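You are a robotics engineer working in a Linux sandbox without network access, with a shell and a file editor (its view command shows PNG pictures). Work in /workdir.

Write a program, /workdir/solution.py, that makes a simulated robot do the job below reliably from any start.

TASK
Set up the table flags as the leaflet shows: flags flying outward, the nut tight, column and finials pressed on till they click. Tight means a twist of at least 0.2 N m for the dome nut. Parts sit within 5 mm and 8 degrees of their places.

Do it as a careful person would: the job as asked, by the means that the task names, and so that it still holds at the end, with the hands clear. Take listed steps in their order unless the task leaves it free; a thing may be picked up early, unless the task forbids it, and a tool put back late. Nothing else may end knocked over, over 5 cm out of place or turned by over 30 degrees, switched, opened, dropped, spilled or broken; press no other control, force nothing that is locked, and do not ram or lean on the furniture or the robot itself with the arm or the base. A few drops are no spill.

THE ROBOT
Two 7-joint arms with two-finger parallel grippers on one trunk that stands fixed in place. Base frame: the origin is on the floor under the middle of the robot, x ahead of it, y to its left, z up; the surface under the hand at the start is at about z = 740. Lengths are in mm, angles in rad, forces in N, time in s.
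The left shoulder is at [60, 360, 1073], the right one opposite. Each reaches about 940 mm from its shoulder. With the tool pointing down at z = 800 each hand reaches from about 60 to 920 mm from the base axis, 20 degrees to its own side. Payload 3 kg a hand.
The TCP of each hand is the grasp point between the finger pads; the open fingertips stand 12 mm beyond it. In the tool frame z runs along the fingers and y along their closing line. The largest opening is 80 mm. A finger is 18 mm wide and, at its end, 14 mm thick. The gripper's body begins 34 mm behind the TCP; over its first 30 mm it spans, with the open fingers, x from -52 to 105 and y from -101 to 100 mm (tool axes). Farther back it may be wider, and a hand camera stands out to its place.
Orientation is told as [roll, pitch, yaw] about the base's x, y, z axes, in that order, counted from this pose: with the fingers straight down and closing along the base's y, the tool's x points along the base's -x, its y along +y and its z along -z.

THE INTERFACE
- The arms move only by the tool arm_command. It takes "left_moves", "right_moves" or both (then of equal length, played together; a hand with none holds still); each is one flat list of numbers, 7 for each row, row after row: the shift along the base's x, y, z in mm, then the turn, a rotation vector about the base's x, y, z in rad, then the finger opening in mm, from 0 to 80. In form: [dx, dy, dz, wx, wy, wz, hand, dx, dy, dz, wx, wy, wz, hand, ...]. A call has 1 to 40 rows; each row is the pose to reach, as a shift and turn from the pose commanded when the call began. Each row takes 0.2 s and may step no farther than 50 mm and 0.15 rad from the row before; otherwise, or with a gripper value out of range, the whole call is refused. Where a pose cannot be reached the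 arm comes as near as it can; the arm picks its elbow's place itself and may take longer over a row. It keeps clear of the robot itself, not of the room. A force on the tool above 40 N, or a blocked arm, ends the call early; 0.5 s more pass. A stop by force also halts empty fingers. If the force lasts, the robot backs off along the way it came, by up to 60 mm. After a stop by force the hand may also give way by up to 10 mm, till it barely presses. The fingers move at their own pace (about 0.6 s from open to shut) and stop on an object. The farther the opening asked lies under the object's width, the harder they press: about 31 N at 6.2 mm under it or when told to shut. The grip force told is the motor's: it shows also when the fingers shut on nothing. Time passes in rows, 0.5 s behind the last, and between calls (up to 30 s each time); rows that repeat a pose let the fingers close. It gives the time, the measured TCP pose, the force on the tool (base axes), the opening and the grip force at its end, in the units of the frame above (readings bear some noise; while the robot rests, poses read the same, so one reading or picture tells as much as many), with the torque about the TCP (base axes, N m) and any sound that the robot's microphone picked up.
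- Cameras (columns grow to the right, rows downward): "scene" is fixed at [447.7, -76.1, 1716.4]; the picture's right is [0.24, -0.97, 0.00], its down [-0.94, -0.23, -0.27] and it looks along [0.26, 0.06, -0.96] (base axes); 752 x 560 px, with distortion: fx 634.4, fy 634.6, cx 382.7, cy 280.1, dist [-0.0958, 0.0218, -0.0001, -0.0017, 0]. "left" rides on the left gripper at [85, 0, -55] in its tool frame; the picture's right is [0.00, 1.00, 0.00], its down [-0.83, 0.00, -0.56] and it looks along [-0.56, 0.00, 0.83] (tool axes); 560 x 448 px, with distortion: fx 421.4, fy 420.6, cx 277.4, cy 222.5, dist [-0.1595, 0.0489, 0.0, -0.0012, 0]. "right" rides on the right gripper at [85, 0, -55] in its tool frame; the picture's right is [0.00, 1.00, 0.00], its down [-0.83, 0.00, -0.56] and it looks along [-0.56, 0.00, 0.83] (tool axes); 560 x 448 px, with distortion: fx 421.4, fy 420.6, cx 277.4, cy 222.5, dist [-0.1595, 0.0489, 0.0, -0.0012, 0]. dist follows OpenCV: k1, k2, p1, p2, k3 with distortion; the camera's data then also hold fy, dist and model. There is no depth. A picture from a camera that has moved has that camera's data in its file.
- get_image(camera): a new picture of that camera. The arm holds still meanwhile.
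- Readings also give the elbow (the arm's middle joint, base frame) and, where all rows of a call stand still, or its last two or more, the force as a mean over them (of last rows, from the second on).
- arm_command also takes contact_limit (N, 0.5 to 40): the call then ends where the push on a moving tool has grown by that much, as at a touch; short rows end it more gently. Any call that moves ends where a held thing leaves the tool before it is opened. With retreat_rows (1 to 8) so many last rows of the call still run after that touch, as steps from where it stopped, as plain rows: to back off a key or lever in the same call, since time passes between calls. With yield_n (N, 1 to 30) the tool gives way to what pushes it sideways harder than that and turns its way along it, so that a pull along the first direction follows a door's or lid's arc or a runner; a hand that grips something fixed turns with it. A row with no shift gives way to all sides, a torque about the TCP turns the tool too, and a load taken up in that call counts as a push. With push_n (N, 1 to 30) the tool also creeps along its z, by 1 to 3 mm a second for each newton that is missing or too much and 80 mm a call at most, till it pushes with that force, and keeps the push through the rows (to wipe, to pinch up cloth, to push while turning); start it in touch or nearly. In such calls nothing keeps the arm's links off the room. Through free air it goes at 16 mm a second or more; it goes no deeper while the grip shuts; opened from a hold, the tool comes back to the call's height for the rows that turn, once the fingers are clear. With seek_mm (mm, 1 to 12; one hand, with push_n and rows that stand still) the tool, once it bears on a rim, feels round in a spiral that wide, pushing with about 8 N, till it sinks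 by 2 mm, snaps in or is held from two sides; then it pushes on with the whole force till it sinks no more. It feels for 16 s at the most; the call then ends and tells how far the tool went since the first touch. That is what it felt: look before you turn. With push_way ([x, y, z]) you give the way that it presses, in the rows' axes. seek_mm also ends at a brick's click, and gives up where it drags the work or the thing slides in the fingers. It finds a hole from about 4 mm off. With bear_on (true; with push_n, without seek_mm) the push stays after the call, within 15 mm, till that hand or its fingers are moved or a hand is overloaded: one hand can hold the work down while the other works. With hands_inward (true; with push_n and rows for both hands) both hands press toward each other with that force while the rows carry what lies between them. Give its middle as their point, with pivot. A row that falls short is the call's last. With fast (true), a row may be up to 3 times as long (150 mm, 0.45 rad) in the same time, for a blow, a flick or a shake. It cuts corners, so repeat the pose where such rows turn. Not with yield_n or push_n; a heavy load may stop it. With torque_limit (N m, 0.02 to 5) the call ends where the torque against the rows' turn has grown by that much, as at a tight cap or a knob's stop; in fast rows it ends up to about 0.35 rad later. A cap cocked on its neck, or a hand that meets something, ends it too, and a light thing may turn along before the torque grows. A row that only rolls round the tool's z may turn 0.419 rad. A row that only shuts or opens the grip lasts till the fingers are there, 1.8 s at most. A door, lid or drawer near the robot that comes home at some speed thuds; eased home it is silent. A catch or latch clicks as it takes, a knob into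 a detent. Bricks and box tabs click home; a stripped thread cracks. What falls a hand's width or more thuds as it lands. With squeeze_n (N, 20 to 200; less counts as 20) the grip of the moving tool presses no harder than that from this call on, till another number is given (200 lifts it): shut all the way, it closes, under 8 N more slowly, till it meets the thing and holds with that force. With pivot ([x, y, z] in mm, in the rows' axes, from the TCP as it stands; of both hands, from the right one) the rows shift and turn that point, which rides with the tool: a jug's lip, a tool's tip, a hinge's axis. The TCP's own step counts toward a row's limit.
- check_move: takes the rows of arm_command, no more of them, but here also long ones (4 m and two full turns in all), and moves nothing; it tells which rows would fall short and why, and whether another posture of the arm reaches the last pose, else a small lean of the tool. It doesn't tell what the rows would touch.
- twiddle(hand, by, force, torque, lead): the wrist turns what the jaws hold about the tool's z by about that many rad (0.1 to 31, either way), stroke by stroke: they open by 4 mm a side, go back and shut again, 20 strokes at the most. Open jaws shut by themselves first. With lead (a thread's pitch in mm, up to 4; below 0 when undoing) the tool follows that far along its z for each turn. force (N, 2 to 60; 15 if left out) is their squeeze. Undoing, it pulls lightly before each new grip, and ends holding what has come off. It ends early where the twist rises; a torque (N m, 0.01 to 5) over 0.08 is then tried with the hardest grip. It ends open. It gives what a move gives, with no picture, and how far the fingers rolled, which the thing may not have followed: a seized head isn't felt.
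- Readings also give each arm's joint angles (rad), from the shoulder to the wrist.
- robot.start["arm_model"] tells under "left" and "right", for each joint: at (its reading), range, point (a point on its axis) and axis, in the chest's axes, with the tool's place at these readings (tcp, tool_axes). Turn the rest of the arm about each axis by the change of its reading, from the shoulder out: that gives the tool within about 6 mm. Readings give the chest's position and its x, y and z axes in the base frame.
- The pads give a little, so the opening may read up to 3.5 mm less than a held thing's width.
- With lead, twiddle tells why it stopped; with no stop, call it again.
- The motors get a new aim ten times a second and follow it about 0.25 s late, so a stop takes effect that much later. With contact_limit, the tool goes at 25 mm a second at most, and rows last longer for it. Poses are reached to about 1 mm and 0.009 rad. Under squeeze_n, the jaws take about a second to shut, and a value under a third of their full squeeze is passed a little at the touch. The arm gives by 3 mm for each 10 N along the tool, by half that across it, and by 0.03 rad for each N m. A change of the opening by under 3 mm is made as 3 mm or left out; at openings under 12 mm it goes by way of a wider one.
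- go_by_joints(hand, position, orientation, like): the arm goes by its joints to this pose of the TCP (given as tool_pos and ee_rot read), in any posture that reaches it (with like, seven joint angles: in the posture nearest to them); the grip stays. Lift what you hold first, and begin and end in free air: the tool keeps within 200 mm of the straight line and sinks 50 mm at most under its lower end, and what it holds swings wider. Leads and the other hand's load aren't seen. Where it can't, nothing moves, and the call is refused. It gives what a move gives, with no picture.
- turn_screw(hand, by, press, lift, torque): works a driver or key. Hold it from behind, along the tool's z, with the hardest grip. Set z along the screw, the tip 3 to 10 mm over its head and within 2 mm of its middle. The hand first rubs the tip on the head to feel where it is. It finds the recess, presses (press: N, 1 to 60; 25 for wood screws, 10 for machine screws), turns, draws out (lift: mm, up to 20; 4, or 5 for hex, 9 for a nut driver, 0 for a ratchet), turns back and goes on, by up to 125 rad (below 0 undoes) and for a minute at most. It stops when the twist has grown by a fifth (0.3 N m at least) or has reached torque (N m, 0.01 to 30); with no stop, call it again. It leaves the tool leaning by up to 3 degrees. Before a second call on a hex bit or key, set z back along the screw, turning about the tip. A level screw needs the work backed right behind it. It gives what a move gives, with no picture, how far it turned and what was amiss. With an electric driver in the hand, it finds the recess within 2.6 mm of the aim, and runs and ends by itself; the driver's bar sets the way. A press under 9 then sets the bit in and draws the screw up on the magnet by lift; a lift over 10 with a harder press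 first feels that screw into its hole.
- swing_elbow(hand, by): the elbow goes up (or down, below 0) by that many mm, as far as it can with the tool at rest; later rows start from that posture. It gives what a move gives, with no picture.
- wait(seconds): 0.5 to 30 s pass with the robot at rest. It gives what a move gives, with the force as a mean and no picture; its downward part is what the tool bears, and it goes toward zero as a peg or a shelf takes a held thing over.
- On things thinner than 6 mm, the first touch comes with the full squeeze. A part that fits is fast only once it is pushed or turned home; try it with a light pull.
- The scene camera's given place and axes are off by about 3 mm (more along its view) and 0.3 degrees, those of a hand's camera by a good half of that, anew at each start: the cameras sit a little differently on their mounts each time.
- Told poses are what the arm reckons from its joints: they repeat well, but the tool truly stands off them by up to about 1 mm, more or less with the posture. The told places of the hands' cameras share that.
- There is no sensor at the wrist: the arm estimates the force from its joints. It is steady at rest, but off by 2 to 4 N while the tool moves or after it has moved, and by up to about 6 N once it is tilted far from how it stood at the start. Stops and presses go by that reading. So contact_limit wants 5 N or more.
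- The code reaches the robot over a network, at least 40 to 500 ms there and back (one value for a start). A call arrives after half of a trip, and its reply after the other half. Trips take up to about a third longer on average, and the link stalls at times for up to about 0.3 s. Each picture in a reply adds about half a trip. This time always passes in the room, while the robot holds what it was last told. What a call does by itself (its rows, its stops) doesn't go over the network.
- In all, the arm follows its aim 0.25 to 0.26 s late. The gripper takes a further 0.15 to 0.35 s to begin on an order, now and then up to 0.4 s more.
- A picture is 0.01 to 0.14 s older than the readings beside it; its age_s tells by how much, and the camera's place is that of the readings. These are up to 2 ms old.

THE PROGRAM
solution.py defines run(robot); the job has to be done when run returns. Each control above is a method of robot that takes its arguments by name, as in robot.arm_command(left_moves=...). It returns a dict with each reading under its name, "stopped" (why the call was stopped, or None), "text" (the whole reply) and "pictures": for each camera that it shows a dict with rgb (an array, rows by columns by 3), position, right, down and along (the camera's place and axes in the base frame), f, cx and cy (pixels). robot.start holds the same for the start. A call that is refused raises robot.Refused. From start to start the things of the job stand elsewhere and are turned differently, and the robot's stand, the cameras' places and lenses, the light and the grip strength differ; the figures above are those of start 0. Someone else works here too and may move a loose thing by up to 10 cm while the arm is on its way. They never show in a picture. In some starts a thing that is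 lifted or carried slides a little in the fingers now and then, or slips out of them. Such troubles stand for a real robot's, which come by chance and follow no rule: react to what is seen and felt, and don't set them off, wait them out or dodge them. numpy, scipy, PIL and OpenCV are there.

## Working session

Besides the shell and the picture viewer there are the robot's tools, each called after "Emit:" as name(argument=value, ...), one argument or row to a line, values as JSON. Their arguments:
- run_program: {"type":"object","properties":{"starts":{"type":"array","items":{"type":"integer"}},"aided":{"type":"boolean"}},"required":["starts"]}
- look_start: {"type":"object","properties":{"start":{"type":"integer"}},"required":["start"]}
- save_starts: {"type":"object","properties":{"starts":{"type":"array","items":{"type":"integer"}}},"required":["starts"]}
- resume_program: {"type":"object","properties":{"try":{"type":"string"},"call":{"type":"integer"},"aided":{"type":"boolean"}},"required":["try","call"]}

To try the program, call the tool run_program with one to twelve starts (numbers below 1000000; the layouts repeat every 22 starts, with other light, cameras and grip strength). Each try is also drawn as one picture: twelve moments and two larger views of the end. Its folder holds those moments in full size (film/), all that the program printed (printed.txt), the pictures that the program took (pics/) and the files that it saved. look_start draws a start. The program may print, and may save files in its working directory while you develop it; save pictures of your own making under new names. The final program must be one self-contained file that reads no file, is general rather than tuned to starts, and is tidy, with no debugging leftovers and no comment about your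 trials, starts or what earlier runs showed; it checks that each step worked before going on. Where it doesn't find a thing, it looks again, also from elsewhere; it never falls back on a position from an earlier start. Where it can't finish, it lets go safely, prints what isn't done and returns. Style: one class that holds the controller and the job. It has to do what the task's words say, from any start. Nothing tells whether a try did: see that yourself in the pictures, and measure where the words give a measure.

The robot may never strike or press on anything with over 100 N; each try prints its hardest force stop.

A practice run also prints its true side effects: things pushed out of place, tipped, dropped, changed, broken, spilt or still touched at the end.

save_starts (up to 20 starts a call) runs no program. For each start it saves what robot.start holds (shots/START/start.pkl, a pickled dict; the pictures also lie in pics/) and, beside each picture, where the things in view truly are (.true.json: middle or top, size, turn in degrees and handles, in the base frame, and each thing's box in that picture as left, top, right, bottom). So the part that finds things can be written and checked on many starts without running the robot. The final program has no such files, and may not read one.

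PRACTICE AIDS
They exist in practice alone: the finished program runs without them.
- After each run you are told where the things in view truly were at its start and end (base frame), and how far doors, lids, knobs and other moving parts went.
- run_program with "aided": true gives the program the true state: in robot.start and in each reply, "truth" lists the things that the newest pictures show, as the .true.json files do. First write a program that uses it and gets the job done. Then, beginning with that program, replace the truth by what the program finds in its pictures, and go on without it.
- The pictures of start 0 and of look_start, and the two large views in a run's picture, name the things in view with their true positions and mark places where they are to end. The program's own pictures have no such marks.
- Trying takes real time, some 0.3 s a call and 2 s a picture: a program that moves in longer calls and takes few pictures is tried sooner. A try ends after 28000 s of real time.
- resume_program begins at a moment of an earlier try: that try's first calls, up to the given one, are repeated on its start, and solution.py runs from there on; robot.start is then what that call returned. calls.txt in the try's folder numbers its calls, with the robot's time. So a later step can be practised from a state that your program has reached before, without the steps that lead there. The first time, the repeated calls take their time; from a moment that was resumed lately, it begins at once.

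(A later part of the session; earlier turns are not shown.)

```bash
cd /workdir && cat src/d_room.py src/e_move.py
```

```text
    # ------------------------------------------------------------ room and reach

    def known(self, but=()):
        return [t for t in self.things.values() if t.pose is not None and all(t is not other for other in but)]

    def obstacles(self, but=()):
        """Points on all known things, and on a fence before whatever stands to the left of the kit."""
        clouds = [carry(t.pose, t.points) for t in self.known(but)]
        edge = max([450] + [carry(t.pose, t.points)[:, 1].max() + 30 for t in self.known() if t.kind == "holder"])
        fence = np.r_[grid(x=(200, 20), z=(90, 15))[:, :3] + [820, edge, TABLE + 90],
                      grid(x=(200, 20), y=(80, 20))[:, :3] + [820, edge + 80, TABLE + 180]]
        return np.asfortranarray(np.concatenate([fence, *clouds] + ([self.giver.points] if self.giver else [])))

    def holding(self, thing):
        """The hand that holds the thing, or None."""
        return next((hand for hand in HANDS if self.held[hand] is thing), None)

    @staticmethod
    def hand_boxes(hand):
        return np.sort(HAND_BOXES * [1, SIDE[hand], 1], axis=1)

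    @staticmethod
    def finger_boxes(width):
        half = width / 2
        boxes = np.array([[[-9.5, half, -7], [9.5, half + 14, 12]], [[-12, half, -34], [12, half + 27, -7]]])
        return np.r_[boxes, np.sort(boxes * [1, -1, 1], axis=1)]

    @staticmethod
    def box_gaps(points, boxes):
        """How far each point is from the nearest of the boxes; below 0 inside."""
        out = np.array([np.maximum(boxes[:, :1, i] - points[:, i], points[:, i] - boxes[:, 1:, i]) for i in range(3)])
        return (np.sqrt(np.square(np.maximum(out, 0)).sum(0)) + np.minimum(out.max(0), 0)).min(0)

    def gaps_to(self, thing, points):
        return self.box_gaps(carry(inv(thing.pose), points), thing.boxes)

    def least_gap(self, boxes, pose, points, most=30):
        """How near the points come to the boxes at this pose, or most if they stay farther off."""
        local = pose[:3, :3].T @ (points.T - pose[:3, 3:])
        near = ((local > boxes[:, 0].min(0)[:, None] - most) & (local < boxes[:, 1].max(0)[:, None] + most)).all(0)
        return self.box_gaps(local[:, near].T, boxes).min(initial=most)

    @staticmethod
    def attitude(hand, tool):
        """The tool's lean from straight down as a rotation vector, its yaw as the wrist counts it, and its bearing."""
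        axis = np.array([tool[1, 2], -tool[0, 2], 0])
        lean = unit(axis) * np.degrees(np.arctan2(norm(axis), -tool[2, 2]))
        bearing = heading(tool[:3, 3] - SHOULDER[hand])
        middle = bearing - 45 * SIDE[hand]
        return lean, middle + wrap(heading(-(turn(*-lean) @ tool)[:, 0]) - middle), bearing

    def upright(self, hand, tool):
        """The pose without its lean."""
        return shift(*tool[:3, 3]) @ turn(z=self.attitude(hand, tool)[1]) @ DOWN

    def way(self, hand, start, goal):
        """The way between two poses as a function of its shares, with its length and its angle."""
        (lean, yaw, _), (end_lean, end_yaw, _) = self.attitude(hand, start), self.attitude(hand, goal)
        span = np.r_[goal[:3, 3] - start[:3, 3], end_lean - lean]

        def at(share):
            return motion(np.r_[start[:3, 3], lean] + share * span) @ turn(z=yaw + share * (end_yaw - yaw)) @ DOWN
        return at, norm(span[:3]), norm(span[3:]) + abs(end_yaw - yaw)

    @staticmethod
    def posture(hand, tool, roll=None):
        """How the arm stands for a pose of the tool and an angle of the last joint.

        Plans go by the angle that puts the wrist straight between shoulder and tool.
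        """
        axis, flange = tool[:3, 2], carry(tool, [0, 0, -WRIST_BACK]) - SHOULDER[hand]
        across = np.array([-flange[1], flange[0], 0]) @ tool[:3, :3] / np.hypot(*flange[:2])
        angle = np.arctan2(*across[:2]) if roll is None else -SIDE[hand] * np.radians(roll)
        ahead, hinge = np.array([[-np.cos(angle), np.sin(angle)], [np.sin(angle), np.cos(angle)]]) @ tool[:3, :2].T
        wrist = flange - WRIST_ASIDE * ahead
        stretch = norm(wrist)
        cosine = (FOREARM ** 2 + stretch ** 2 - UPPER_ARM ** 2) / (2 * FOREARM * stretch)
        splay = np.arccos(min(cosine, 1)) + np.radians(FOREARM_CRANK)
        skew = np.arcsin(wrist @ hinge / stretch)
        bend = np.arctan2(wrist @ ahead, wrist @ axis) - np.arccos(min(np.cos(splay) / np.cos(skew), 1))
        return Record(wrist=wrist + SHOULDER[hand], forearm=np.cos(bend) * axis + np.sin(bend) * ahead,
                      inward=-SIDE[hand] * hinge, stretch=stretch, bend=np.degrees(bend), swing=abs(skew) / splay,
                      roll=wrap(45 - SIDE[hand] * np.degrees(angle)) - 45, sideways=abs(np.degrees(np.arcsin(across[2]))))

    def linkage(self, hand, joints):
        """The tool's pose at these joint angles in rad, and how each joint shifts and turns it."""
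        model = self.robot.start["arm_model"][hand]
        pose, points, axes = shift(*self.reading["chest position"]), [], []
        for point, axis, angle in zip(model["point"], model["axis"], np.degrees(joints - model["at"])):
            points.append(carry(pose, point))
            axes.append(pose[:3, :3] @ axis)
            pose = pose @ motion([*point, *np.multiply(angle, axis)]) @ inv(shift(*point))
        pose = pose @ np.r_[np.c_[np.transpose(model["tool_axes"]), model["tcp"]], SAME[3:]]
        return pose, np.c_[np.cross(axes, pose[:3, 3] - points), np.degrees(axes)].T

    def strain(self, hand, tool, slack=0):
        """How awkward a pose is for the arm; infinite if it is out of reach."""
        arm = self.posture(hand, tool)
        if not (230 < arm.stretch < 717.5 + slack / 2 and arm.bend > -15 - slack and arm.swing < 0.6 + slack / 50
                and arm.sideways < min(10 + max(arm.bend, 0) / 2, 40) + slack):
            return np.inf
        _, yaw, bearing = self.attitude(hand, tool)
        if abs(yaw - bearing + 45 * SIDE[hand]) > 148 + slack:
            return np.inf
        return max(0, (arm.stretch - 650) / 12, (arm.stretch - 690) / 2.5) + abs(yaw - bearing) / 90 + arm.sideways / 15

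    def clearance(self, hand, tool, width, points, load=None):
        """How near the arm comes to the points or the table; the load is a held thing's boxes and grip."""
        body = self.hand_boxes(hand)
        gaps = [self.least_gap(np.r_[body, self.finger_boxes(width)], tool, points),
                (body * tool[2, :3]).min(1).sum(1).min() + tool[2, 3] - TABLE]
        if load:
            gaps.append(self.least_gap(load[0], tool @ load[1], points))
        return min(*gaps, self.arm_gap(hand, tool, points))

    def arm_gap(self, hand, tool, points, roll=None):
        """How near wrist and forearm come to the points."""
        arm = self.posture(hand, tool, roll)
        forearm = arm.wrist - np.outer(range(0, 250, 50), arm.forearm)
        balls = np.r_[carry(tool, WRIST_BALLS), forearm, forearm + 75 * arm.inward]
        near = ((points > balls.min(0) - 90) & (points < balls.max(0) + 90)).all(1)
        return (cdist(points[near], balls) - np.repeat([51, 62, 64], 5)).min(initial=30)

    def clear_share(self, hand, goal):
        """The share of the way to a pose that the arm can go before the posture it drifts into costs it room."""
        at, length, angle = self.way(hand, self.tool[hand], goal)
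        joints, points = self.joints(hand), self.obstacles(self.held.values())
        steps = int(length / 10 + angle / 1.5) + 1
        for step in range(steps):
            tool = at((step + 1) / steps)
            pose, effect = self.linkage(hand, joints)
            joints += np.linalg.pinv(effect) @ np.r_[(tool - pose)[:3, 3], rotation_vector(tool @ inv(pose))]
            gap = self.arm_gap(hand, tool, points, np.degrees(joints[6]))
            if gap < 11 and gap < self.arm_gap(hand, tool, points) - 3:
                return max(step, 1) / steps
        return np.inf

    def is_free(self, hand, start, goal, spare_at):
        """Whether the way between two poses is within reach and has room to spare."""
        at, length, angle = self.way(hand, start, goal)
        share = 1.0
        while share > 0:
            tool = at(share)
            spare = spare_at(tool) if self.strain(hand, tool, slack=10) < np.inf else -1
            if spare < 0:
                return False
            share -= (spare + 6) / (length + 2.2 * angle + 1)
        return True

    def detours(self, hand, trees, ceiling):
        """Poses to try on the way: first those above both ends, then ones near any pose reached so far."""
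        ends = [tree[0][0] for tree in trees]
        for rise, end in product((0, 16, 60, 120, 200, 280, 360), ends):
            yield shift(z=min(rise, ceiling - end[2, 3])) @ end
        random = np.random.default_rng(0)
        for _ in range(1500 if ceiling > LOW else 150):
            tree = min(trees, key=len)
            pose = tree[-1 - int(len(tree) * random.random() ** 2)][-1]
            size = random.choice([8, 25, 70])
            lean, yaw, _ = self.attitude(hand, pose)
            place = pose[:3, 3] + size * (random.normal(size=3) + 0.6 * (UP + unit(SHOULDER[hand] - pose[:3, 3])))
            if ceiling > LOW:
                lean = lean * (1 - size / 150) + size / 10 * random.normal(size=3) * [1, 1, 0]
            place[2] = np.clip(place[2], min(end[2, 3] for end in ends), ceiling)
            yield motion([*place, *lean]) @ turn(z=yaw + size / 3 * random.normal()) @ DOWN

    def route(self, hand, start, goal, width, points, load=None, ceiling=1200, inside=-np.inf):
        """The poses of a free way to the goal, or None.

        Away from its ends it keeps above the small parts, and so far inside the table's edges.
        """
        corners = np.array([[0, 0, 12.0]])
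        if load:
            corners = carry(load[1], [corner for box in load[0] for corner in product(*box.T)])

        def measure(tool):
            return np.array([self.clearance(hand, tool, width, points, load), carry(tool, corners)[:, 2].min() - TABLE,
                             self.inland(tool[:3, 3]) if load else 0])

        def spare_at(tool):
            wanted = [most] + [had - [1.5, 4, 8] + [0.08 * norm((tool - end)[:3, 3]), 0.5 * norm((tool - end)[:2, 3]), 0]
                               for end, had in ends]
            return (measure(tool) - np.min(wanted, 0)).min()

        def apart(pose, path):
            return norm((pose - path[-1]) * [90, 90, 90, 1])

        most, least = ([14, 75, inside], BRUSH - 2) if ceiling > LOW else ([7, 4, inside], 6)
        ends = [(end, measure(end)) for end in (start, goal)]
        if ends[1][1][0] < least:
            return None
        if norm((goal - start)[:2, 3]) < 80:
            most[1] = min(had[1] for _, had in ends) - 4
        trees = [[start]], [[goal]]
        for pose in self.detours(hand, trees, ceiling):
            joined = []
            for tree in trees:
                path = min(tree, key=partial(apart, pose))
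                if self.is_free(hand, path[-1], pose, spare_at):
                    tree.append(path + [pose])
                    joined.append(tree[-1])
            if len(joined) == 2:
                ahead, path = joined[0][1:] + joined[1][-2::-1], [start]
                while ahead:
                    skip = next(i for i in reversed(range(len(ahead)))
                                if i == 0 or self.is_free(hand, path[-1], ahead[i], spare_at))
                    path.append(ahead[skip])
                    ahead = ahead[skip + 1:]
                return path[1:]
        return None

    # --------------------------------------------------------------- choosing grips

    @staticmethod
    def spins(thing):
        """The turns that leave the gripped part of a thing as it is."""
        if thing.kind == "base":
            return [SAME]
        return [turn(z=yaw) for yaw in np.arange(0, 360, 360 if thing.kind == "sign" else max(thing.period, 15))]

    def grasps(self, thing, rough=False):
        """The ways to hold a thing, each as a cost and the tool's pose in the thing's frame.

        Rough ones do for moving a thing about the table, but not for fitting it.
        """
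        yaws = {"base": (0, 90, 180, 270), "flag": (-18, 18, 162, 198), "sign": (0, 180)}.get(thing.kind, (0,))
        spots = [(0, shift(*HANDLING[thing.kind].spot) @ turn(z=yaw), 0) for yaw in yaws]
        spots += [(cost, move @ spot, 0) for cost, move in OTHER_SPOTS.get(thing.kind, ()) for _, spot, _ in spots]
        if rough:
            spots += [(4 + spot[2, 3] / 20, spot @ turn(z=yaw), 7) for spot, yaws in TIP_SPOTS.get(thing.kind, ())
                      for yaw in yaws]
        floor = 18 if thing.kind == "base" else 0
        result = []
        for (cost, spot, corner), tilt in product(spots, np.arange(-50, 51, 2.5 if rough else 10)):
            grasp = spot @ turn(y=tilt) @ shift(corner * np.sin(np.radians(tilt)), 0, 5.5) @ DOWN
            lowest = carry(grasp, [[9.5, 0, 12], [-9.5, 0, 12]])[:, 2].min()
            grasp = shift(z=max(0, floor + 1.5 - lowest)) @ grasp
            if self.least_gap(HAND_BOXES, grasp, thing.points) > 2:
                result.append((cost + abs(tilt) / 4, grasp))
        return sorted(result, key=first)

    def side_grasps(self, thing, rough=False):
        """The same for a thing that lies. Rough ones leave no room for the other hand, and may take it askew."""
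        lying, result = LYING[thing.kind], []
        spots = [(0, spot) for spot in lying.spots]
        if rough:
            spots = []
            for spot, yaw in product(lying.spots, (0, 180)):
                middle = carry(inv(spot), thing.middle)[0]
                spots += [(5 * abs(x - middle) / thing.radius, spot @ shift(x) @ turn(z=yaw)) for x in (0, *lying.shifts)]
                spots += [(5 + abs(skew) % 90 / 6 + abs(aside) / 2, spot @ shift(middle) @ turn(z=yaw + skew) @ shift(aside))
                          for skew in lying.skews for aside in ((0, -6, 6) if skew == 90 else [0])]
        for (cost, spot), tilt in product(spots, range(-50, 51, 10) if rough else range(-20, 21, 5)):
            corner = 9.5 * np.sin(np.radians(tilt))
            grasp = spot @ shift(-corner * rough, 0, abs(corner) - lying.reach) @ turn(y=tilt) @ shift(z=12) @ DOWN
            if rough or abs(corner) < 0.45 * lying.reach or abs(tilt) <= 10:
                result.append((cost + (1.5 if rough else 3) * abs(corner), grasp))
        return sorted(result, key=first)

    def rough_grasps(self, thing):
        return (self.side_grasps if self.lies(thing) else self.grasps)(thing, rough=True)

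    def lies(self, thing):
        return thing.kind in LYING and bool(thing.pose[2, 2] < 0.7)

    def opening_for(self, thing, grasp):
        if not self.lies(thing):
            return HANDLING[thing.kind].opening
        points = np.abs(carry(inv(grasp), thing.points))
        return min(round(2 * points[(points[:, 0] < 11) & (points[:, 1] < 41), 1].max(initial=0)) + 10, 80)

    def easiest(self, hand, thing, poses, grasp, points, lift, bound):
        """The cost and the pose that suit the arm best, if it holds the thing so there and lift mm above."""
        best = bound, None
        opening = self.opening_for(thing, grasp)
        for pose in poses:
            tool = pose @ grasp
            raised = shift(*lift * self.way_up(pose)) @ tool
            tip = tool[2, 3] + 12 * tool[2, 2] - np.abs(tool[2, :2]) @ [9, opening / 2 + 10]
            strain, squeeze = 0, np.interp(tip - TABLE, (-3, 0), (15, 0), left=np.inf)
            for at in (tool, raised, tool @ shift(z=-25), (tool + raised) / 2):
                strain = max(strain, self.strain(hand, at, slack=0 if at is tool else 4))
                if strain + squeeze < best[0]:
                    gap = self.clearance(hand, at, opening, points)
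                    squeeze = max(squeeze, np.interp(gap, (BRUSH, 4, 16), (24, 6, 0), left=np.inf))
                if strain + squeeze >= best[0]:
                    break
            else:
                balks = sum(norm((np.abs(tool) - np.abs(other)) * [25, 25, 25, 1]) < 10 for other in self.balked)
                balks += not self.giver and self.least_gap(self.finger_boxes(opening)[::2], tool, points) < 0
                best = min(best, (strain + squeeze + 20 * balks, pose), key=first)
        return best

    def drawn_back(self, hand, tool, thing, opening):
        """The pose behind that of the tool at a thing, as far back as there is room."""
        points = self.obstacles([thing])
        return max((tool @ shift(z=-back) for back in (45, 35, 25)),
                   key=lambda pose: min(10, self.clearance(hand, pose, opening, points)))

    def plan(self, thing, targets, hands=HANDS, lift=20, grasps=None, ignore=()):
        """The best hand and grip to take a thing from where it is to one of the targets, or None."""
        best = Record(cost=np.inf)
        giver, here = self.giver, self.obstacles([thing])
        with self.imagining():
            self.giver = None
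            there = self.obstacles([thing, *ignore])
        sources = [thing.pose @ spin for spin in self.spins(thing)]
        targets = [target @ spin for target in targets for spin in self.spins(thing)]
        if giver:
            hands = [OTHER[giver.hand]]
        elif self.holding(thing):
            hands, grasps = [self.holding(thing)], [(0, inv(thing.grip))]
        for (cost, grasp), hand in product(grasps or self.grasps(thing), hands):
            if cost >= best.cost:
                break
            taking, source = (0, thing.pose) if self.held[hand] is thing else \
                self.easiest(hand, thing, sources, grasp, here, self.lift_out(thing), best.cost - cost)
            if source is None:
                continue
            putting, target = self.easiest(hand, thing, targets, grasp, there, lift, best.cost - cost - taking)
            if target is not None:
                best = Record(cost=cost + taking + putting, hand=hand, grasp=grasp, source=source, target=target)
        return best if best.cost < np.inf else None

    @staticmethod
    def way_up(pose):
        """The direction in which a thing is lifted."""
        return pose[:3, 2] if pose[2, 2] > 0.95 else UP

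    @staticmethod
    def lift_out(thing):
        """How far a thing has to be raised to be free of what it stands in."""
        return {"pole": 36, "flag": 46, "sign": 22, "base": 9}.get(thing.kind, 12)

    # ------------------------------------------------------------------- moving

    def set_tool(self, hand, tool):
        self.tool[hand] = tool
        if self.held[hand]:
            self.held[hand].pose = tool @ self.held[hand].grip

    def note(self, reply):
        """Takes in the readings of a reply."""
        self.reading = reply
        self.heard += "".join(line for line in reply["text"].splitlines() if line.startswith("heard"))
        for hand in HANDS:
            tool = shift(*reply[hand + "_tool_pos"] + self.offset[hand])
            tool[:3, :3] = Rotation.from_euler("xyz", reply[hand + "_ee_rot"]).as_matrix()
            self.set_tool(hand, tool @ DOWN)

    def send(self, hand, poses, **options):
        """Moves the tool through the poses, a row each, and tells whether something stopped it."""
        start = self.tool[hand]
        rows = [[*(pose - start)[:3, 3], *np.radians(rotation_vector(pose @ inv(start))), self.opening[hand]]
                for pose in poses]
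        self.note(self.robot.arm_command(**{hand + "_moves": np.ravel(rows).tolist()}, **options))
        thing = self.held[hand]
        if thing and (self.reading[hand + "_width"] < 2.5 or "left the tool" in str(self.reading["stopped"])):
            raise self.lose(thing, "slipped out of the fingers")
        return bool(self.reading["stopped"])

    def glide(self, hand, goal, pace=1.0):
        """Moves straight to a pose, easing in and out."""
        at, length, angle = self.way(hand, self.tool[hand], goal)
        rows = max(length / 28, angle / 4.8, np.sqrt(length) / 2) / pace
        legs = int(rows // 38) + 1
        eased = 0.5 - 0.5 * np.cos(np.linspace(0, np.pi, int(rows / legs) + 3)[1:])
        for leg in range(legs):
            drift = self.tool[hand] @ inv(at(leg / legs))
            if self.send(hand, [drift @ at((leg + share) / legs) for share in eased]):
                raise Mishap(f"the {hand} arm was stopped on its way")
        if norm((self.tool[hand] - goal)[:3, 3]) > 12:
            raise Mishap(f"the {hand} arm fell short")

    def feel(self, hand, goal, limit=7, step=2.0):
        """Moves slowly to a pose nearby, and tells whether it touched something on the way."""
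        at, length, angle = self.way(hand, self.tool[hand], goal)
        rows = int(min(max(length / step, angle / 3), 39)) + 1
        return self.send(hand, [at((i + 1) / rows) for i in range(rows)], contact_limit=limit)

    def set_fingers(self, hand, opening):
        if opening != self.opening[hand]:
            self.opening[hand] = opening
            self.send(hand, [self.tool[hand]] * 2)

    def travel(self, hand, goal, ceiling=1200, opening=None):
        """Takes the hand to a pose round all known things, after parking the other hand."""
        other = OTHER[hand]
        if goal is not PARK[hand] and not self.giver and norm((self.tool[other] - PARK[other])[:3, 3]) > 20:
            self.park(other)
        thing = self.held[hand]
        if opening is not None:
            self.set_fingers(hand, opening)
        route = partial(self.route, hand, self.tool[hand], goal, self.reading[hand + "_width"], self.obstacles([thing]),
                        thing and (thing.boxes, thing.grip), ceiling)
        path = (thing and route(inside=60)) or route()
        if path is None:
            raise Mishap(f"the {hand} arm has no free way")
        for pose in path:
            while (share := self.mind_forearm(hand, pose)) < 1:
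                self.glide(hand, self.way(hand, self.tool[hand], pose)[0](share), 0.7)
            self.glide(hand, pose, 0.7 if thing else 1)

    def park(self, hand):
        """Takes a hand out of the way, and its arm back to its first posture."""
        self.travel(hand, PARK[hand])
        if self.joints(hand)[1] > 0:
            self.glide(hand, UNWIND[hand])
            self.take_posture(hand, UNWOUND)
            self.glide(hand, PARK[hand])
        self.align_arm(hand)

    def joints(self, hand):
        return np.array(self.reading[hand + "_joint angles"])

    def take_posture(self, hand, joints):
        self.note(self.robot.go_by_joints(hand=hand, position=self.reading[hand + "_tool_pos"],
                                          orientation=self.reading[hand + "_ee_rot"], like=joints.tolist()))

    def align_arm(self, hand):
        """Swings the elbow, with the tool at rest, into the posture that the plans go by."""
        for _ in range(15):
            miss = np.radians(self.posture(hand, self.tool[hand]).roll) - self.joints(hand)[6]
            if abs(miss) < 0.015:
                return
            swing = np.linalg.svd(self.linkage(hand, self.joints(hand))[1])[2][6]
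            self.take_posture(hand, self.joints(hand) + swing * np.clip(miss / swing[6], -0.3, 0.3))

    def mind_forearm(self, hand, goal):
        """Aligns the arm if the way to a pose calls for that, and returns which share of the way is clear then."""
        if self.clear_share(hand, goal) > 1:
            return 1
        self.align_arm(hand)
        return self.clear_share(hand, goal)

    def withdraw(self, hand):
        """Takes a hand that points sideways back to its parking place."""
        self.glide(hand, self.tool[hand] @ shift(z=-60), 0.6)
        self.glide(hand, shift(*PARK[hand][:3, 3] - self.tool[hand][:3, 3]) @ self.tool[hand] @ shift(z=110))
        self.glide(hand, PARK[hand])
        self.park(hand)

    def push(self, hand, axis):
        """With what force the tool presses against the axis."""
        return np.dot(self.reading[hand + "_force"], axis)
```

```bash
cd /workdir && sed -n 1,300p src/g_job.py
```

```text
    # ------------------------------------------------------------- taking and putting

    def grip(self, thing, plan):
        """Shuts the fingers on a thing as planned, after close looks at it."""
        hand, opening = plan.hand, self.opening_for(thing, plan.grasp)
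        if abs(self.joints(hand)[2]) > 1.4:
            self.park(hand)
        self.accept(thing, 1, plan.source)
        above = self.drawn_back(hand, thing.pose @ plan.grasp, thing, opening)
        self.travel(hand, above, opening=opening)
        self.mind_forearm(hand, thing.pose @ plan.grasp)
        views = []
        for back in (20, 0):
            views.append(self.photograph(hand))
            if not self.refresh(thing, views) and not self.giver and not thing.fitted:
                self.glide(hand, above)
                raise self.lose(thing, "is not where it was")
            goal = thing.pose @ plan.grasp @ shift(z=-back)
            if self.feel(hand, goal, 10, 4) and norm((self.tool[hand] - goal)[:3, 3]) > 2.5:
                self.balked.append(goal)
                self.glide(hand, above)
                raise Mishap(f"the hand touched something on its way to the {thing.name}")
        if self.push(hand, UP) > 5 and not self.giver:
            self.ease_off(hand, UP, -2)
        self.set_fingers(hand, 0)
        if not 3.5 < self.reading[hand + "_width"] < opening - 3:
            self.let_go(hand, opening, above)
            raise Mishap(f"the fingers missed the {thing.name}")

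    def pick(self, thing, plan):
        """Takes a thing as planned, from where it rests or from the other hand."""
        hand, giver = plan.hand, self.giver
        if self.held[hand] is thing:
            return
        self.grip(thing, plan)
        miss = inv(self.tool[hand]) @ thing.pose @ plan.grasp
        thing.grip = thing.taken = motion([miss[0, 3], 0, miss[2, 3], 0, rotation_vector(miss)[1], 0]) @ inv(plan.grasp)
        self.held[hand], thing.tries = thing, 0
        if giver:
            self.held[giver.hand] = self.giver = None
            try:
                self.set_fingers(giver.hand, min(self.reading[giver.hand + "_width"] + 15, 80))
            finally:
                self.withdraw(giver.hand)
            return
        start = self.tool[hand]
        if self.feel(hand, shift(*self.lift_out(thing) * self.way_up(thing.pose)) @ start, 20, 3):
            self.feel(hand, start, 20, 3)
            self.leave(hand, thing)
            raise Mishap(f"the {thing.name} sticks")

    def let_go(self, hand, opening, away):
        """Opens the fingers and draws the hand away."""
        if self.held[hand]:
            self.held[hand].grip = self.held[hand] = None
        self.set_fingers(hand, opening)
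        self.glide(hand, away, 0.6)

    def leave(self, hand, thing):
        """Lets go of a thing that rests, and draws the hand straight back."""
        opening = self.opening_for(thing, inv(thing.grip))
        self.let_go(hand, opening, self.drawn_back(hand, self.tool[hand], thing, opening))

    def ease_off(self, hand, axis, idle):
        """Backs off along the axis till the tool barely presses."""
        excess = self.push(hand, axis) - idle - 2
        if excess > 2:
            self.send(hand, [shift(*0.3 * excess * axis) @ self.tool[hand]])

    def put_down(self, hand, thing, pose, ceiling=1200):
        """Sets the held thing down on the table."""
        self.travel(hand, shift(z=self.lift_out(thing)) @ pose @ inv(thing.grip), ceiling)
        self.mind_forearm(hand, pose @ inv(thing.grip))
        self.feel(hand, shift(z=-8) @ pose @ inv(thing.grip), 10 if thing.kind == "base" else 7, 1.5)
        self.ease_off(hand, UP, 0)
        self.leave(hand, thing)
        thing.pose = pose
        if not self.refresh(thing, [self.photograph(hand)]):
            raise self.lose(thing, "does not rest where it was put")

    def lay_down(self, hand):
        """Lowers the held thing over the table till it touches something, and lets go of it."""
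        thing = self.held[hand]
        inward = np.maximum(self.corner + 50 - carry(thing.pose, thing.points)[:, :2].min(0), 0)
        if inward.any() and thing.kind != "base":
            self.travel(hand, shift(*inward) @ self.tool[hand])
        while self.tool[hand][2, 3] > TABLE and not self.feel(hand, shift(z=-120) @ self.tool[hand], 8, 4):
            continue
        self.ease_off(hand, UP, 0)
        self.let_go(hand, min(self.reading[hand + "_width"] + 16, 80), shift(z=50) @ self.tool[hand])
        raise self.lose(thing, "had to be laid down")

    def plan_aside(self, thing, keep_off=()):
        """A plan to move a part to a free place near the robot, away from the given points too, or None."""
        lies, rest = self.lies(thing), SAME
        if lies:
            roll, pitch = RESTS[thing.kind][0]
            side = 1 if thing.pose[2, 1] > 0 else -1
            rest = turn(x=side * roll) @ turn(z=side * pitch)
            rest = shift(*-carry(rest, thing.middle)[:2], -carry(rest, thing.points)[:, 2].min()) @ rest
        with self.imagining(None if lies else len(STEPS)):
            stand = self.obstacles([thing] * lies)
        spots = grid(x=(105, 15), y=(375, 15), rz=(180 if lies else thing.period // 2, 45)) + [645, 0, TABLE, 0, 0, 0]
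        spots = spots[norm(spots[:, :3] - thing.pose[:3, 3], axis=1).argsort()]
        feet = carry(motion(spots), spread(carry(rest, thing.points) * [1, 1, 0], 8))[..., :2]
        points = np.concatenate([carry(t.pose, t.points) for t in self.known([thing])] + [stand, *keep_off])
        room = np.min([KDTree(points[:, :2]).query(feet)[0], self.inland(feet) - 10,
                       KDTree(points[points[:, 2] > TABLE + 70, :2]).query(feet)[0] - 30], (0, 2))
        makeshift, grasps = None, self.rough_grasps(thing)
        for wanted, nearest in product((45, 30, 15), (30, None)):
            free = spots[room > wanted][:nearest]
            poses = motion(spread(free, 30 if lies else 10 + thing.period // 9)) @ rest if len(free) else []
            while len(poses) and (plan := self.plan(thing, poses, grasps=grasps)):
                with self.imagining(None if lies else STEPS.index(thing.name)):
                    thing.pose = plan.target
                    if (self.plan_offer if lies else self.plan_fitting)(thing):
                        return plan
                makeshift = makeshift or plan
                poses = poses[norm((poses - plan.target)[:, :2, 3], axis=1) > (20 if lies else 120)]
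        return makeshift if thing.moves < 2 else None

    def set_aside(self, thing, keep_off=()):
        plan = self.plan_aside(thing, keep_off)
        if plan is None:
            raise Mishap(f"no hand can move the {thing.name}")
        self.pick(thing, plan)
        self.put_down(plan.hand, thing, plan.target)
        thing.moves += 1

    # ------------------------------------------------------------------ fallen parts

    def offer_pose(self, hand, thing, grasp):
        """Where the tool holds a thing upright for the other hand, if it has this grip on it from the side."""
        points, x = self.obstacles([thing]), self.corner[0] + 55
        below = (np.abs(points[:, 0] - x) < 150) & (np.abs(points[:, 1] - 110 * SIDE[hand]) < 260)
        tool = turn(z=-90 * SIDE[hand] - heading(grasp[:, 2])) @ grasp
        tool[:3, 3] = x, 0, points[below, 2].max(initial=TABLE + 30) + 140
        return tool

    def as_giver(self, hand, tool, width):
        """The hand with points all through it and its wrist, as the other hand has to mind them."""
        boxes = np.r_[self.hand_boxes(hand), self.finger_boxes(width), [[[-90, -90, -280], [90, 90, -150]]]]
        shares = grid(x=(6, 1), y=(6, 1), z=(6, 2))[:, None, :3] / 12 + 0.5
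        return Record(hand=hand, points=carry(tool, (boxes[:, 0] + shares * np.ptp(boxes, axis=1)).reshape(-1, 3)))

    def plan_offer(self, thing):
        """The best plan to take up a thing that lies so that the other hand can take it over, or None."""
        points, plans, best = self.obstacles([thing]), [], (np.inf, None)
        sources = [thing.pose @ spin for spin in self.spins(thing) + [shift(z=75) @ turn(x=180)] * (thing.kind == "flag")]
        for hand, (cost, grasp) in product(HANDS, self.side_grasps(thing)):
            taking, source = self.easiest(hand, thing, sources, grasp, points, self.lift_out(thing), np.inf)
            offer = self.offer_pose(hand, thing, grasp)
            if source is not None and offer[0, 0] < 0.5:
                plans.append(Record(cost=cost + taking, hand=hand, grasp=grasp, source=source, offer=offer))
        for plan in sorted(plans, key=lambda plan: plan.cost):
            if plan.cost < best[0] - 15:
                with self.imagining():
                    self.giver = self.as_giver(plan.hand, plan.offer, self.opening_for(thing, plan.grasp) - 4)
                    thing.pose = plan.offer @ inv(plan.grasp)
                    passing = self.plan_fitting(thing) if thing.kind not in TIP_SPOTS else \
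                        self.plan(thing, [thing.pose], grasps=self.rough_grasps(thing))
                if passing:
                    best = min(best, (plan.cost + passing.cost, plan), key=first)
        return best[1]

    def hold_out(self, thing):
        """Takes up a thing that lies and holds it upright for the other hand, or first lays it where that can be done."""
        plan = self.plan_offer(thing)
        if plan is None or (plan.cost > 12 and not thing.moves and self.plan_aside(thing)):
            self.set_aside(thing)
            return
        self.pick(thing, plan)
        self.travel(plan.hand, self.upright(plan.hand, plan.offer))
        try:
            self.glide(plan.hand, plan.offer, 0.7)
        except Mishap:
            self.glide(plan.hand, self.upright(plan.hand, plan.offer))
            raise
        self.giver = self.as_giver(plan.hand, self.tool[plan.hand], self.reading[plan.hand + "_width"])

    # ------------------------------------------------------------------- the base

    @contextmanager
    def imagining(self, steps=None):
        """Lets poses be changed for a thought, first as if so many steps were done, and then puts them back."""
        poses, held, giver = [(thing, thing.pose) for thing in self.things.values()], self.held, self.giver
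        try:
            if steps is not None:
                self.held, self.giver = dict.fromkeys(HANDS), None
                self.move_to(self.things["base"], self.site)
                for thing in (self.things[name] for name in STEPS[:steps]):
                    thing.pose = self.seat(thing)[1]
            yield
        finally:
            self.held, self.giver = held, giver
            for thing, pose in poses:
                thing.pose = pose

    def small_parts(self):
        return [t for t in self.known() if t.kind in TIP_SPOTS and not t.fitted]

    def plan_fitting(self, thing):
        """The best hand and grip to take a thing to its seat, or None."""
        seat = self.seat(thing)[1]
        ignore = [self.things[name] for name in ("nut", "yoke", "column")] if thing.kind == "sign" else []
        grasps = self.grasps(thing)[:1] if thing.kind == "nut" else None
        if grasps and self.holding(thing) and np.abs((thing.grip @ grasps[0][1] - SAME) * [25, 25, 25, 1])[:3, 2:].max() > 1.5:
            return None
        return self.plan(thing, [seat], lift=HANDLING[thing.kind].mouth + 15, grasps=grasps, ignore=ignore)

    def rehearse(self, site):
        """What it would cost to put up poles, flags and sign with the base at this site."""
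        cost = 0
        with self.imagining():
            for thing in self.small_parts():
                thing.pose = None
            self.things["base"].pose = site
            for thing in (self.things[name] for name in STEPS):
                if thing.pose is not None:
                    plan = self.plan_fitting(thing)
                    if plan is None:
                        return np.inf
                    cost += plan.cost
                thing.pose = self.seat(thing)[1]
        return cost

    def choose_site(self):
        """A pose for the base, facing the robot, at which both arms can do all the steps."""
        base, small = self.things["base"], self.small_parts()
        fixed = self.obstacles([base, *small])
        middle = np.mean([self.things[hand + " holder"].pose[1, 3] for hand in HANDS])
        sites = []
        for x, y, *_, yaw in grid(x=(60, 20), y=(80, 20), rz=(30, 15)):
            site = shift(670 + x, middle + y, TABLE) @ turn(z=yaw - 90)
            nut = carry(site @ BASE_SEATS["nut"], [0, 0, 13.5])
            reach = min(self.strain(hand, shift(*nut) @ DOWN) for hand in HANDS)
            if self.least_gap(base.boxes, site, fixed) > 10 and reach < np.inf \
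                    and norm(fixed[fixed[:, 2] > nut[2] + 25, :2] - nut[:2], axis=1).min() > 122:
                in_way = sum(self.least_gap(base.boxes, site, carry(t.pose, t.points)) < 14 for t in small)
                sites.append((reach + 6 * in_way + abs(x - 20) / 20 + abs(y) / 20 + abs(yaw) / 10, site))
        sites.sort(key=first)
        awkward = [thing for thing in small if self.fetching_cost(thing) > 28]
        best = np.inf, None
        for tried, (cost, site) in enumerate(sites):
            if tried >= (30 if awkward else 10) and best[1] is not None:
                break
            self.site = site
            cost += self.rehearse(site)
            for thing in awkward:
                if cost < best[0]:
                    cost += min(self.fetching_cost(thing), *self.fetching_costs_later(thing), 60)
            best = min(best, (cost, site), key=first)
        if best[1] is None:
            raise Mishap("there is no room for the stand")
        return best[1]

    def base_way(self, site, but=()):
        """A plan to carry the base low over the table to a site and the room it sweeps, or None."""
        base = self.things["base"]
        with self.imagining():
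            for thing in but:
                thing.pose = None
            plans = [self.plan(base, [site], [hand], grasps=[grasp]) for hand in HANDS for grasp in self.grasps(base)]
            for plan in sorted(filter(None, plans), key=lambda plan: plan.cost)[:4]:
                start, goal = (shift(z=self.lift_out(base)) @ pose @ plan.grasp for pose in (base.pose, site))
                path = self.route(plan.hand, start, goal, 10, self.obstacles([base]), (base.boxes, inv(plan.grasp)), LOW)
                if path:
                    ways = [self.way(plan.hand, a, b)[0] for a, b in zip([start] + path, path)]
                    plan.swept = np.concatenate([carry(at(share) @ inv(plan.grasp), base.points[::3])
                                                 for at in ways for share in np.linspace(0, 1, 12)])
                    return plan
        return None

    def place_base(self):
        """Takes the base one stage nearer to its site, or a small part out of its way."""
        base, small = self.things["base"], self.small_parts()
        turned = turn(z=heading(base.pose[:, 0]))
        stops = [self.site] + [shift(x, self.site[1, 3], TABLE) @ turned for x in (710, 670, 630) if x < base.pose[0, 3] - 20]
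        for stop in stops:
            plan = self.base_way(stop)
            if plan:
                self.pick(base, plan)
                self.put_down(plan.hand, base, stop, LOW)
                return
            plan = self.base_way(stop, small)
            if plan:
                nearest = min(small, key=lambda t: cdist(carry(t.pose, t.points[::9])[:, :2], plan.swept[:, :2]).min())
                self.set_aside(nearest, [plan.swept, carry(self.site, base.points)])
                return
        raise Mishap("the base cannot be moved")

    def fetching_cost(self, thing):
        """How hard it is to get hold of a part where it is now."""
        best, points = np.inf, self.obstacles([thing])
        sources = [thing.pose @ spin for spin in self.spins(thing)]
        for (cost, grasp), hand in product(self.rough_grasps(thing), HANDS):
            best = cost + self.easiest(hand, thing, sources, grasp, points, self.lift_out(thing), best - cost)[0]
        return best
```

```bash
cd /workdir && sed -n 300,600p src/g_job.py
```

```text
    def fetching_costs_later(self, thing):
        """How hard that will be before each of the steps to come, up to the part's own."""
        costs = []
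        for steps in range(sum(t.fitted for t in self.known()), STEPS.index(thing.name) + 1):
            with self.imagining(steps):
                costs.append(self.fetching_cost(thing))
        return costs

    def awkward_part(self):
        """A small part that would be hard to get at in its turn and is best fetched now, or None."""
        for thing in sorted(self.small_parts(), key=lambda t: STEPS.index(t.name)):
            with self.imagining(STEPS.index(thing.name)):
                plan = self.plan_fitting(thing)
            if plan and (plan.cost < 14 or thing.taken is not None):
                continue
            if self.fetching_cost(thing) < min(self.fetching_costs_later(thing)) + 2 and self.plan_aside(thing):
                return thing
        return None

    # ------------------------------------------------------------------ fitting parts

    def line_up(self, hand, thing, spin):
        """Looks at the held thing and its seat from two sides, and returns the seat."""
        height = shift(z=HANDLING[thing.kind].mouth + 14)
        views = []
        for aside in (-34, 34):
            tool = self.seat(thing)[1] @ spin @ height @ inv(thing.grip)
            points, load = self.obstacles([thing]), (thing.boxes, thing.grip)
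            free = [pose for pose in (tool @ shift(y=aside), tool @ shift(y=aside / 2))
                    if self.clearance(hand, pose, self.reading[hand + "_width"], points, load) > 5
                    and self.strain(hand, pose, slack=5) < np.inf]
            self.travel(hand, (free + [tool])[0])
            views.append(self.photograph(hand))
            slid = self.refit_grip(hand, thing, views[-1:])
        self.refit_grip(hand, thing, views[-1:] if slid else views)
        if thing.kind == "nut" and not self.plan_fitting(thing):
            raise Mishap("the nut has slid in the fingers")
        support = self.seat(thing)[0]
        if not self.refresh(support, views):
            raise Mishap(f"the {support.name} is not where it was")
        return self.seat(thing)[1] @ spin

    def lower(self, hand, thing, seat):
        """Feels the held thing down onto its seat, and returns how far above it the thing stopped."""
        mouth = HANDLING[thing.kind].mouth
        for height in (mouth + 8, mouth + 5, mouth + 3):
            self.idle = self.push(hand, seat[:3, 2])
            if self.feel(hand, seat @ shift(z=height) @ inv(thing.grip), 9):
                return (inv(seat) @ thing.pose)[2, 3]
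        self.idle = self.push(hand, seat[:3, 2])
        end = 3 if thing.kind == "sign" else -1.5
        for height, step in ((mouth - 5, 1), (5, 4 if mouth > 30 else 1), (end, 1)):
            if height < (inv(seat) @ thing.pose)[2, 3] and self.feel(hand, seat @ shift(z=height) @ inv(thing.grip), 7, step):
                break
        return (inv(seat) @ thing.pose)[2, 3]

    def press(self, hand, thing, seat, most):
        """Presses the held thing along its seat's axis with growing force, and tells whether it clicked."""
        axis = seat[:3, 2]
        for _ in range(30):
            force = self.push(hand, axis) - self.idle
            if "snap" in self.heard or force > most or (inv(seat) @ thing.pose)[2, 3] < -4:
                break
            self.send(hand, [shift(*-(1.5 if force < most - 6 else 0.7) * axis) @ self.tool[hand]])
        return "snap" in self.heard

    def insert(self, hand, thing, spin):
        """Puts the held thing into its seat, feeling round where it lands on the rim, and returns the seat."""
        handling = HANDLING[thing.kind]
        for attempt, (along, across) in enumerate(TRIALS):
            if attempt % 5 == 0:
                seat = self.line_up(hand, thing, spin)
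            closing = self.tool[hand][:3, 1]
            aim = shift(*along * np.cross(closing, seat[:3, 2]) + across * closing) @ seat
            above, self.heard = aim @ shift(z=handling.mouth + 12) @ inv(thing.grip), ""
            self.mind_forearm(hand, aim @ inv(thing.grip))
            if self.lower(hand, thing, aim) > handling.home:
                self.press(hand, thing, aim, 8)
            is_in = (inv(aim) @ thing.pose)[2, 3] <= handling.home
            if not is_in:
                self.glide(hand, above)
            elif thing.kind in TIP_SPOTS:
                return aim
            if self.refit_grip(hand, thing, [self.photograph(hand)]) \
                    and (not is_in or norm((inv(aim) @ thing.pose)[:2, 3]) > 8):
                self.feel(hand, above, 15, 4)
                raise Mishap(f"the {thing.name} has slid in the fingers")
            if is_in:
                return aim
        raise Mishap(f"the {thing.name} does not go in")

    def roll(self, hand, angle, step=22, sink=0, **options):
        """Turns the upright tool clockwise as it sinks, and returns how far it came and whether it was stopped."""
        start, rows = self.tool[hand], int(abs(angle) / step) + 1
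        stopped = self.send(hand, [shift(z=-share * sink) @ start @ turn(z=share * angle)
                                   for share in np.arange(1, rows + 1) / rows], **options)
        return self.attitude(hand, start)[1] - self.attitude(hand, self.tool[hand])[1], stopped

    def screw_on(self, hand):
        """Runs the nut in the fingers down its thread, stroke by stroke, till it has thrice borne the twist."""
        top = self.tool[hand][:3, 3] + (min(self.turned, THREAD) / 360 + 2) * UP
        middle = self.attitude(hand, self.tool[hand])[2] - 45 * SIDE[hand]
        most, stops = max(self.turned, THREAD) + 500, 0
        while stops < 3:
            if self.reading[hand + "_width"] < 15:
                self.turned = 0
                raise self.lose(self.things["nut"], "has come off its thread")
            if self.turned > most:
                raise Mishap("the nut does not get tight")
            room = self.attitude(hand, self.tool[hand])[1] - (middle - 138)
            if stops or room < 30:
                self.set_fingers(hand, 33.5)
                back = 20 if stops and room < 240 else 276 - room
                self.roll(hand, -back)
                room += back
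                self.glide(hand, shift(*top - min(self.turned, THREAD) / 360 * UP) @ turn(z=middle - 138 + room) @ DOWN)
                self.set_fingers(hand, 0)
            slack = THREAD - 100 - self.turned
            angle, step = (min(room, slack), 22) if slack > 20 and not stops else (min(room, 60), 3)
            angle, stopped = self.roll(hand, angle, step, angle / 360, torque_limit=TWIST)
            self.turned, stops = self.turned + angle, (stops + 1) * stopped
        if self.turned < THREAD - 500:
            raise Mishap("the nut jams on its thread")
        self.tight = True

    def tighten(self, hand=None):
        """Screws the nut tight, with the hand that is on it or else with a new grip."""
        if hand is None:
            nut = self.things["nut"]
            nut.pose = self.seat(nut)[1] @ shift(z=max(THREAD - self.turned, 0) / 360 + 0.5)
            plan = self.plan_fitting(nut)
            if plan is None:
                raise Mishap("no hand can get at the nut")
            self.grip(nut, plan)
            hand = plan.hand
        try:
            self.screw_on(hand)
        finally:
            self.let_go(hand, HANDLING["nut"].opening, shift(z=42) @ self.tool[hand])
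        self.look_at_stand()

    def install(self, thing):
        """Fits a part to the stand, or moves it to where that can be done."""
        plan = self.plan_fitting(thing)
        if plan is None or (self.giver and thing.kind in TIP_SPOTS and plan.cost > 22):
            self.set_aside(thing)
            return
        hand, spin = plan.hand, inv(self.seat(thing)[1]) @ plan.target
        self.pick(thing, plan)
        seat = self.insert(hand, thing, spin)
        clicked = thing.kind not in ("column", "finial") or self.press(hand, thing, seat, 32)
        axis = seat[:3, 2]
        self.ease_off(hand, axis, self.idle)
        if not clicked and not self.feel(hand, shift(*25 * axis) @ self.tool[hand], 5, 1):
            raise Mishap(f"the {thing.name} does not click")
        self.held[hand] = thing.grip = None
        thing.on, thing.pose = self.seat(thing)
        thing.fitted = True
        if thing.kind == "nut":
            self.tighten(hand)
            return
        self.let_go(hand, 13 if thing.kind == "sign" else HANDLING[thing.kind].opening, shift(*42 * axis) @ self.tool[hand])
        if not self.refresh(thing, [self.photograph(hand)]):
            raise self.lose(thing, "is not in its place")

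    def is_askew(self, thing):
        """Whether a fitted part that has play to turn is turned out of line."""
        return thing.fitted and abs(heading((inv(self.seat(thing)[1]) @ thing.pose)[:, 0])) > PLAY[thing.kind].angle

    def straighten(self, thing):
        """Turns such a part into line by shutting the fingers on it where it should be."""
        play, seat, points, options = PLAY[thing.kind], self.seat(thing)[1], self.obstacles([thing]), []
        for hand, yaw, tilt in product(HANDS, (0, 180), (-24, -12, 0, 12, 24)):
            tool = seat @ shift(*play.spot) @ turn(y=tilt) @ turn(z=yaw) @ DOWN
            gap = self.clearance(hand, tool, play.opening, points)
            options.append((self.strain(hand, tool) + abs(tilt) / 6 - min(gap, 15) if gap > 2 else np.inf, hand, tool))
        cost, hand, tool = min(options, key=first)
        thing.nudges += 1
        if cost == np.inf:
            raise Mishap(f"no hand can turn the {thing.name}")
        above = tool @ shift(z=-45)
        self.travel(hand, above, opening=play.opening)
        self.mind_forearm(hand, tool)
        grasp = inv(thing.pose) @ tool
        if not self.refresh(thing, [self.photograph(hand)]):
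            raise Mishap(f"the {thing.name} is not where it was")
        if not self.feel(hand, thing.pose @ grasp, 6, 4):
            self.set_fingers(hand, play.shut)
        self.let_go(hand, play.opening, above)

    # ---------------------------------------------------------------------- the job

    def give_up_hold(self, thing):
        """Gets a thing out of the hand: onto a free place if that can be done, else right where it is."""
        hand = self.holding(thing)
        if self.giver:
            self.giver = None
            self.glide(hand, self.upright(hand, self.tool[hand]))
        elif thing.kind != "base" and thing.tries < 5 and self.plan_aside(thing):
            self.set_aside(thing)
            return
        self.lay_down(hand)

    def advance(self):
        """Does the next thing that there is to do, and tells whether the job is done."""
        base, yoke = self.things["base"], self.things["yoke"]
        due, held = self.due(), self.held["left"] or self.held["right"]
        if self.site is None:
            left, right = (self.things[hand + " finial"] for hand in HANDS)
            left.pose, right.pose = sorted((left.pose, right.pose), key=lambda pose: -pose[1, 3])
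            self.site = self.choose_site()
        if self.things["column"].fitted:
            self.site = base.pose
        placed = norm((base.pose - self.site)[:2, 3]) < 6 and norm(rotation_vector(inv(self.site) @ base.pose)) < 5
        if held and (held.tries > 2 or held is base):
            self.give_up_hold(held)
        elif held:
            (self.install if placed and held is due else self.set_aside)(held)
        elif fallen := [t for t in self.known() if self.lies(t) and ((placed and t is due) or self.fetching_cost(t) < np.inf)]:
            self.hold_out(fallen[0])
        elif self.things["nut"].fitted and not self.tight:
            self.tighten()
        elif due is self.things["left pole"] and self.is_askew(yoke) and yoke.nudges < 2:
            self.straighten(yoke)
            self.tight = False
        elif awkward := self.awkward_part():
            self.set_aside(awkward)
        elif not placed:
            self.place_base()
        elif due:
            self.install(due)
        else:
            self.look_at_stand()
            stray = [t for t in self.known() if t.kind == "flag" and self.is_askew(t) and t.nudges < 3]
            for flag in stray:
                self.straighten(flag)
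            return not stray
        return False

    def look_again(self):
        """Finds out how things stand, at the start or after a mishap."""
        held = self.held["left"] or self.held["right"]
        if not held:
            if self.giver:
                giver, self.giver = self.giver, None
                self.withdraw(giver.hand)
            self.survey()
        elif self.giver:
            self.park(OTHER[self.giver.hand])
        elif held is self.due() and held.tries < 3:
            self.look_at_stand()

    def clear_hands(self):
        """Lets go of what is held and parks both hands."""
        for hand in sorted(HANDS, key=lambda hand: self.held[hand] is not None):
            for _ in range(4):
                try:
                    if self.held[hand]:
                        self.held[hand].tries += 2
                        self.give_up_hold(self.held[hand])
                    self.park(hand)
                    break
                except (Mishap, self.robot.Refused) as mishap:
                    print(mishap)

    def run(self):
        unsure, mishaps = True, Counter()
        try:
            for _ in range(70):
                try:
                    if unsure:
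                        self.look_again()
                    unsure = False
                    if self.advance():
                        break
                except (Mishap, self.robot.Refused) as mishap:
                    print(mishap)
                    unsure = True
                    mishaps[str(mishap)] += 1
                    for thing in filter(None, self.held.values()):
                        thing.tries += 1
                    if mishaps[str(mishap)] > 4:
                        break
        finally:
            self.clear_hands()
        undone = [f"the {name} is not fitted" for name in STEPS if not self.things[name].fitted]
        undone += ["the nut is not tight"] * (not self.tight)
        undone += [f"the {flag.name} does not fly outward" for flag in self.known()
                   if flag.kind == "flag" and self.is_askew(flag)]
        print("Not done: " + ", ".join(undone) if undone else "The table flags are set up.")
```

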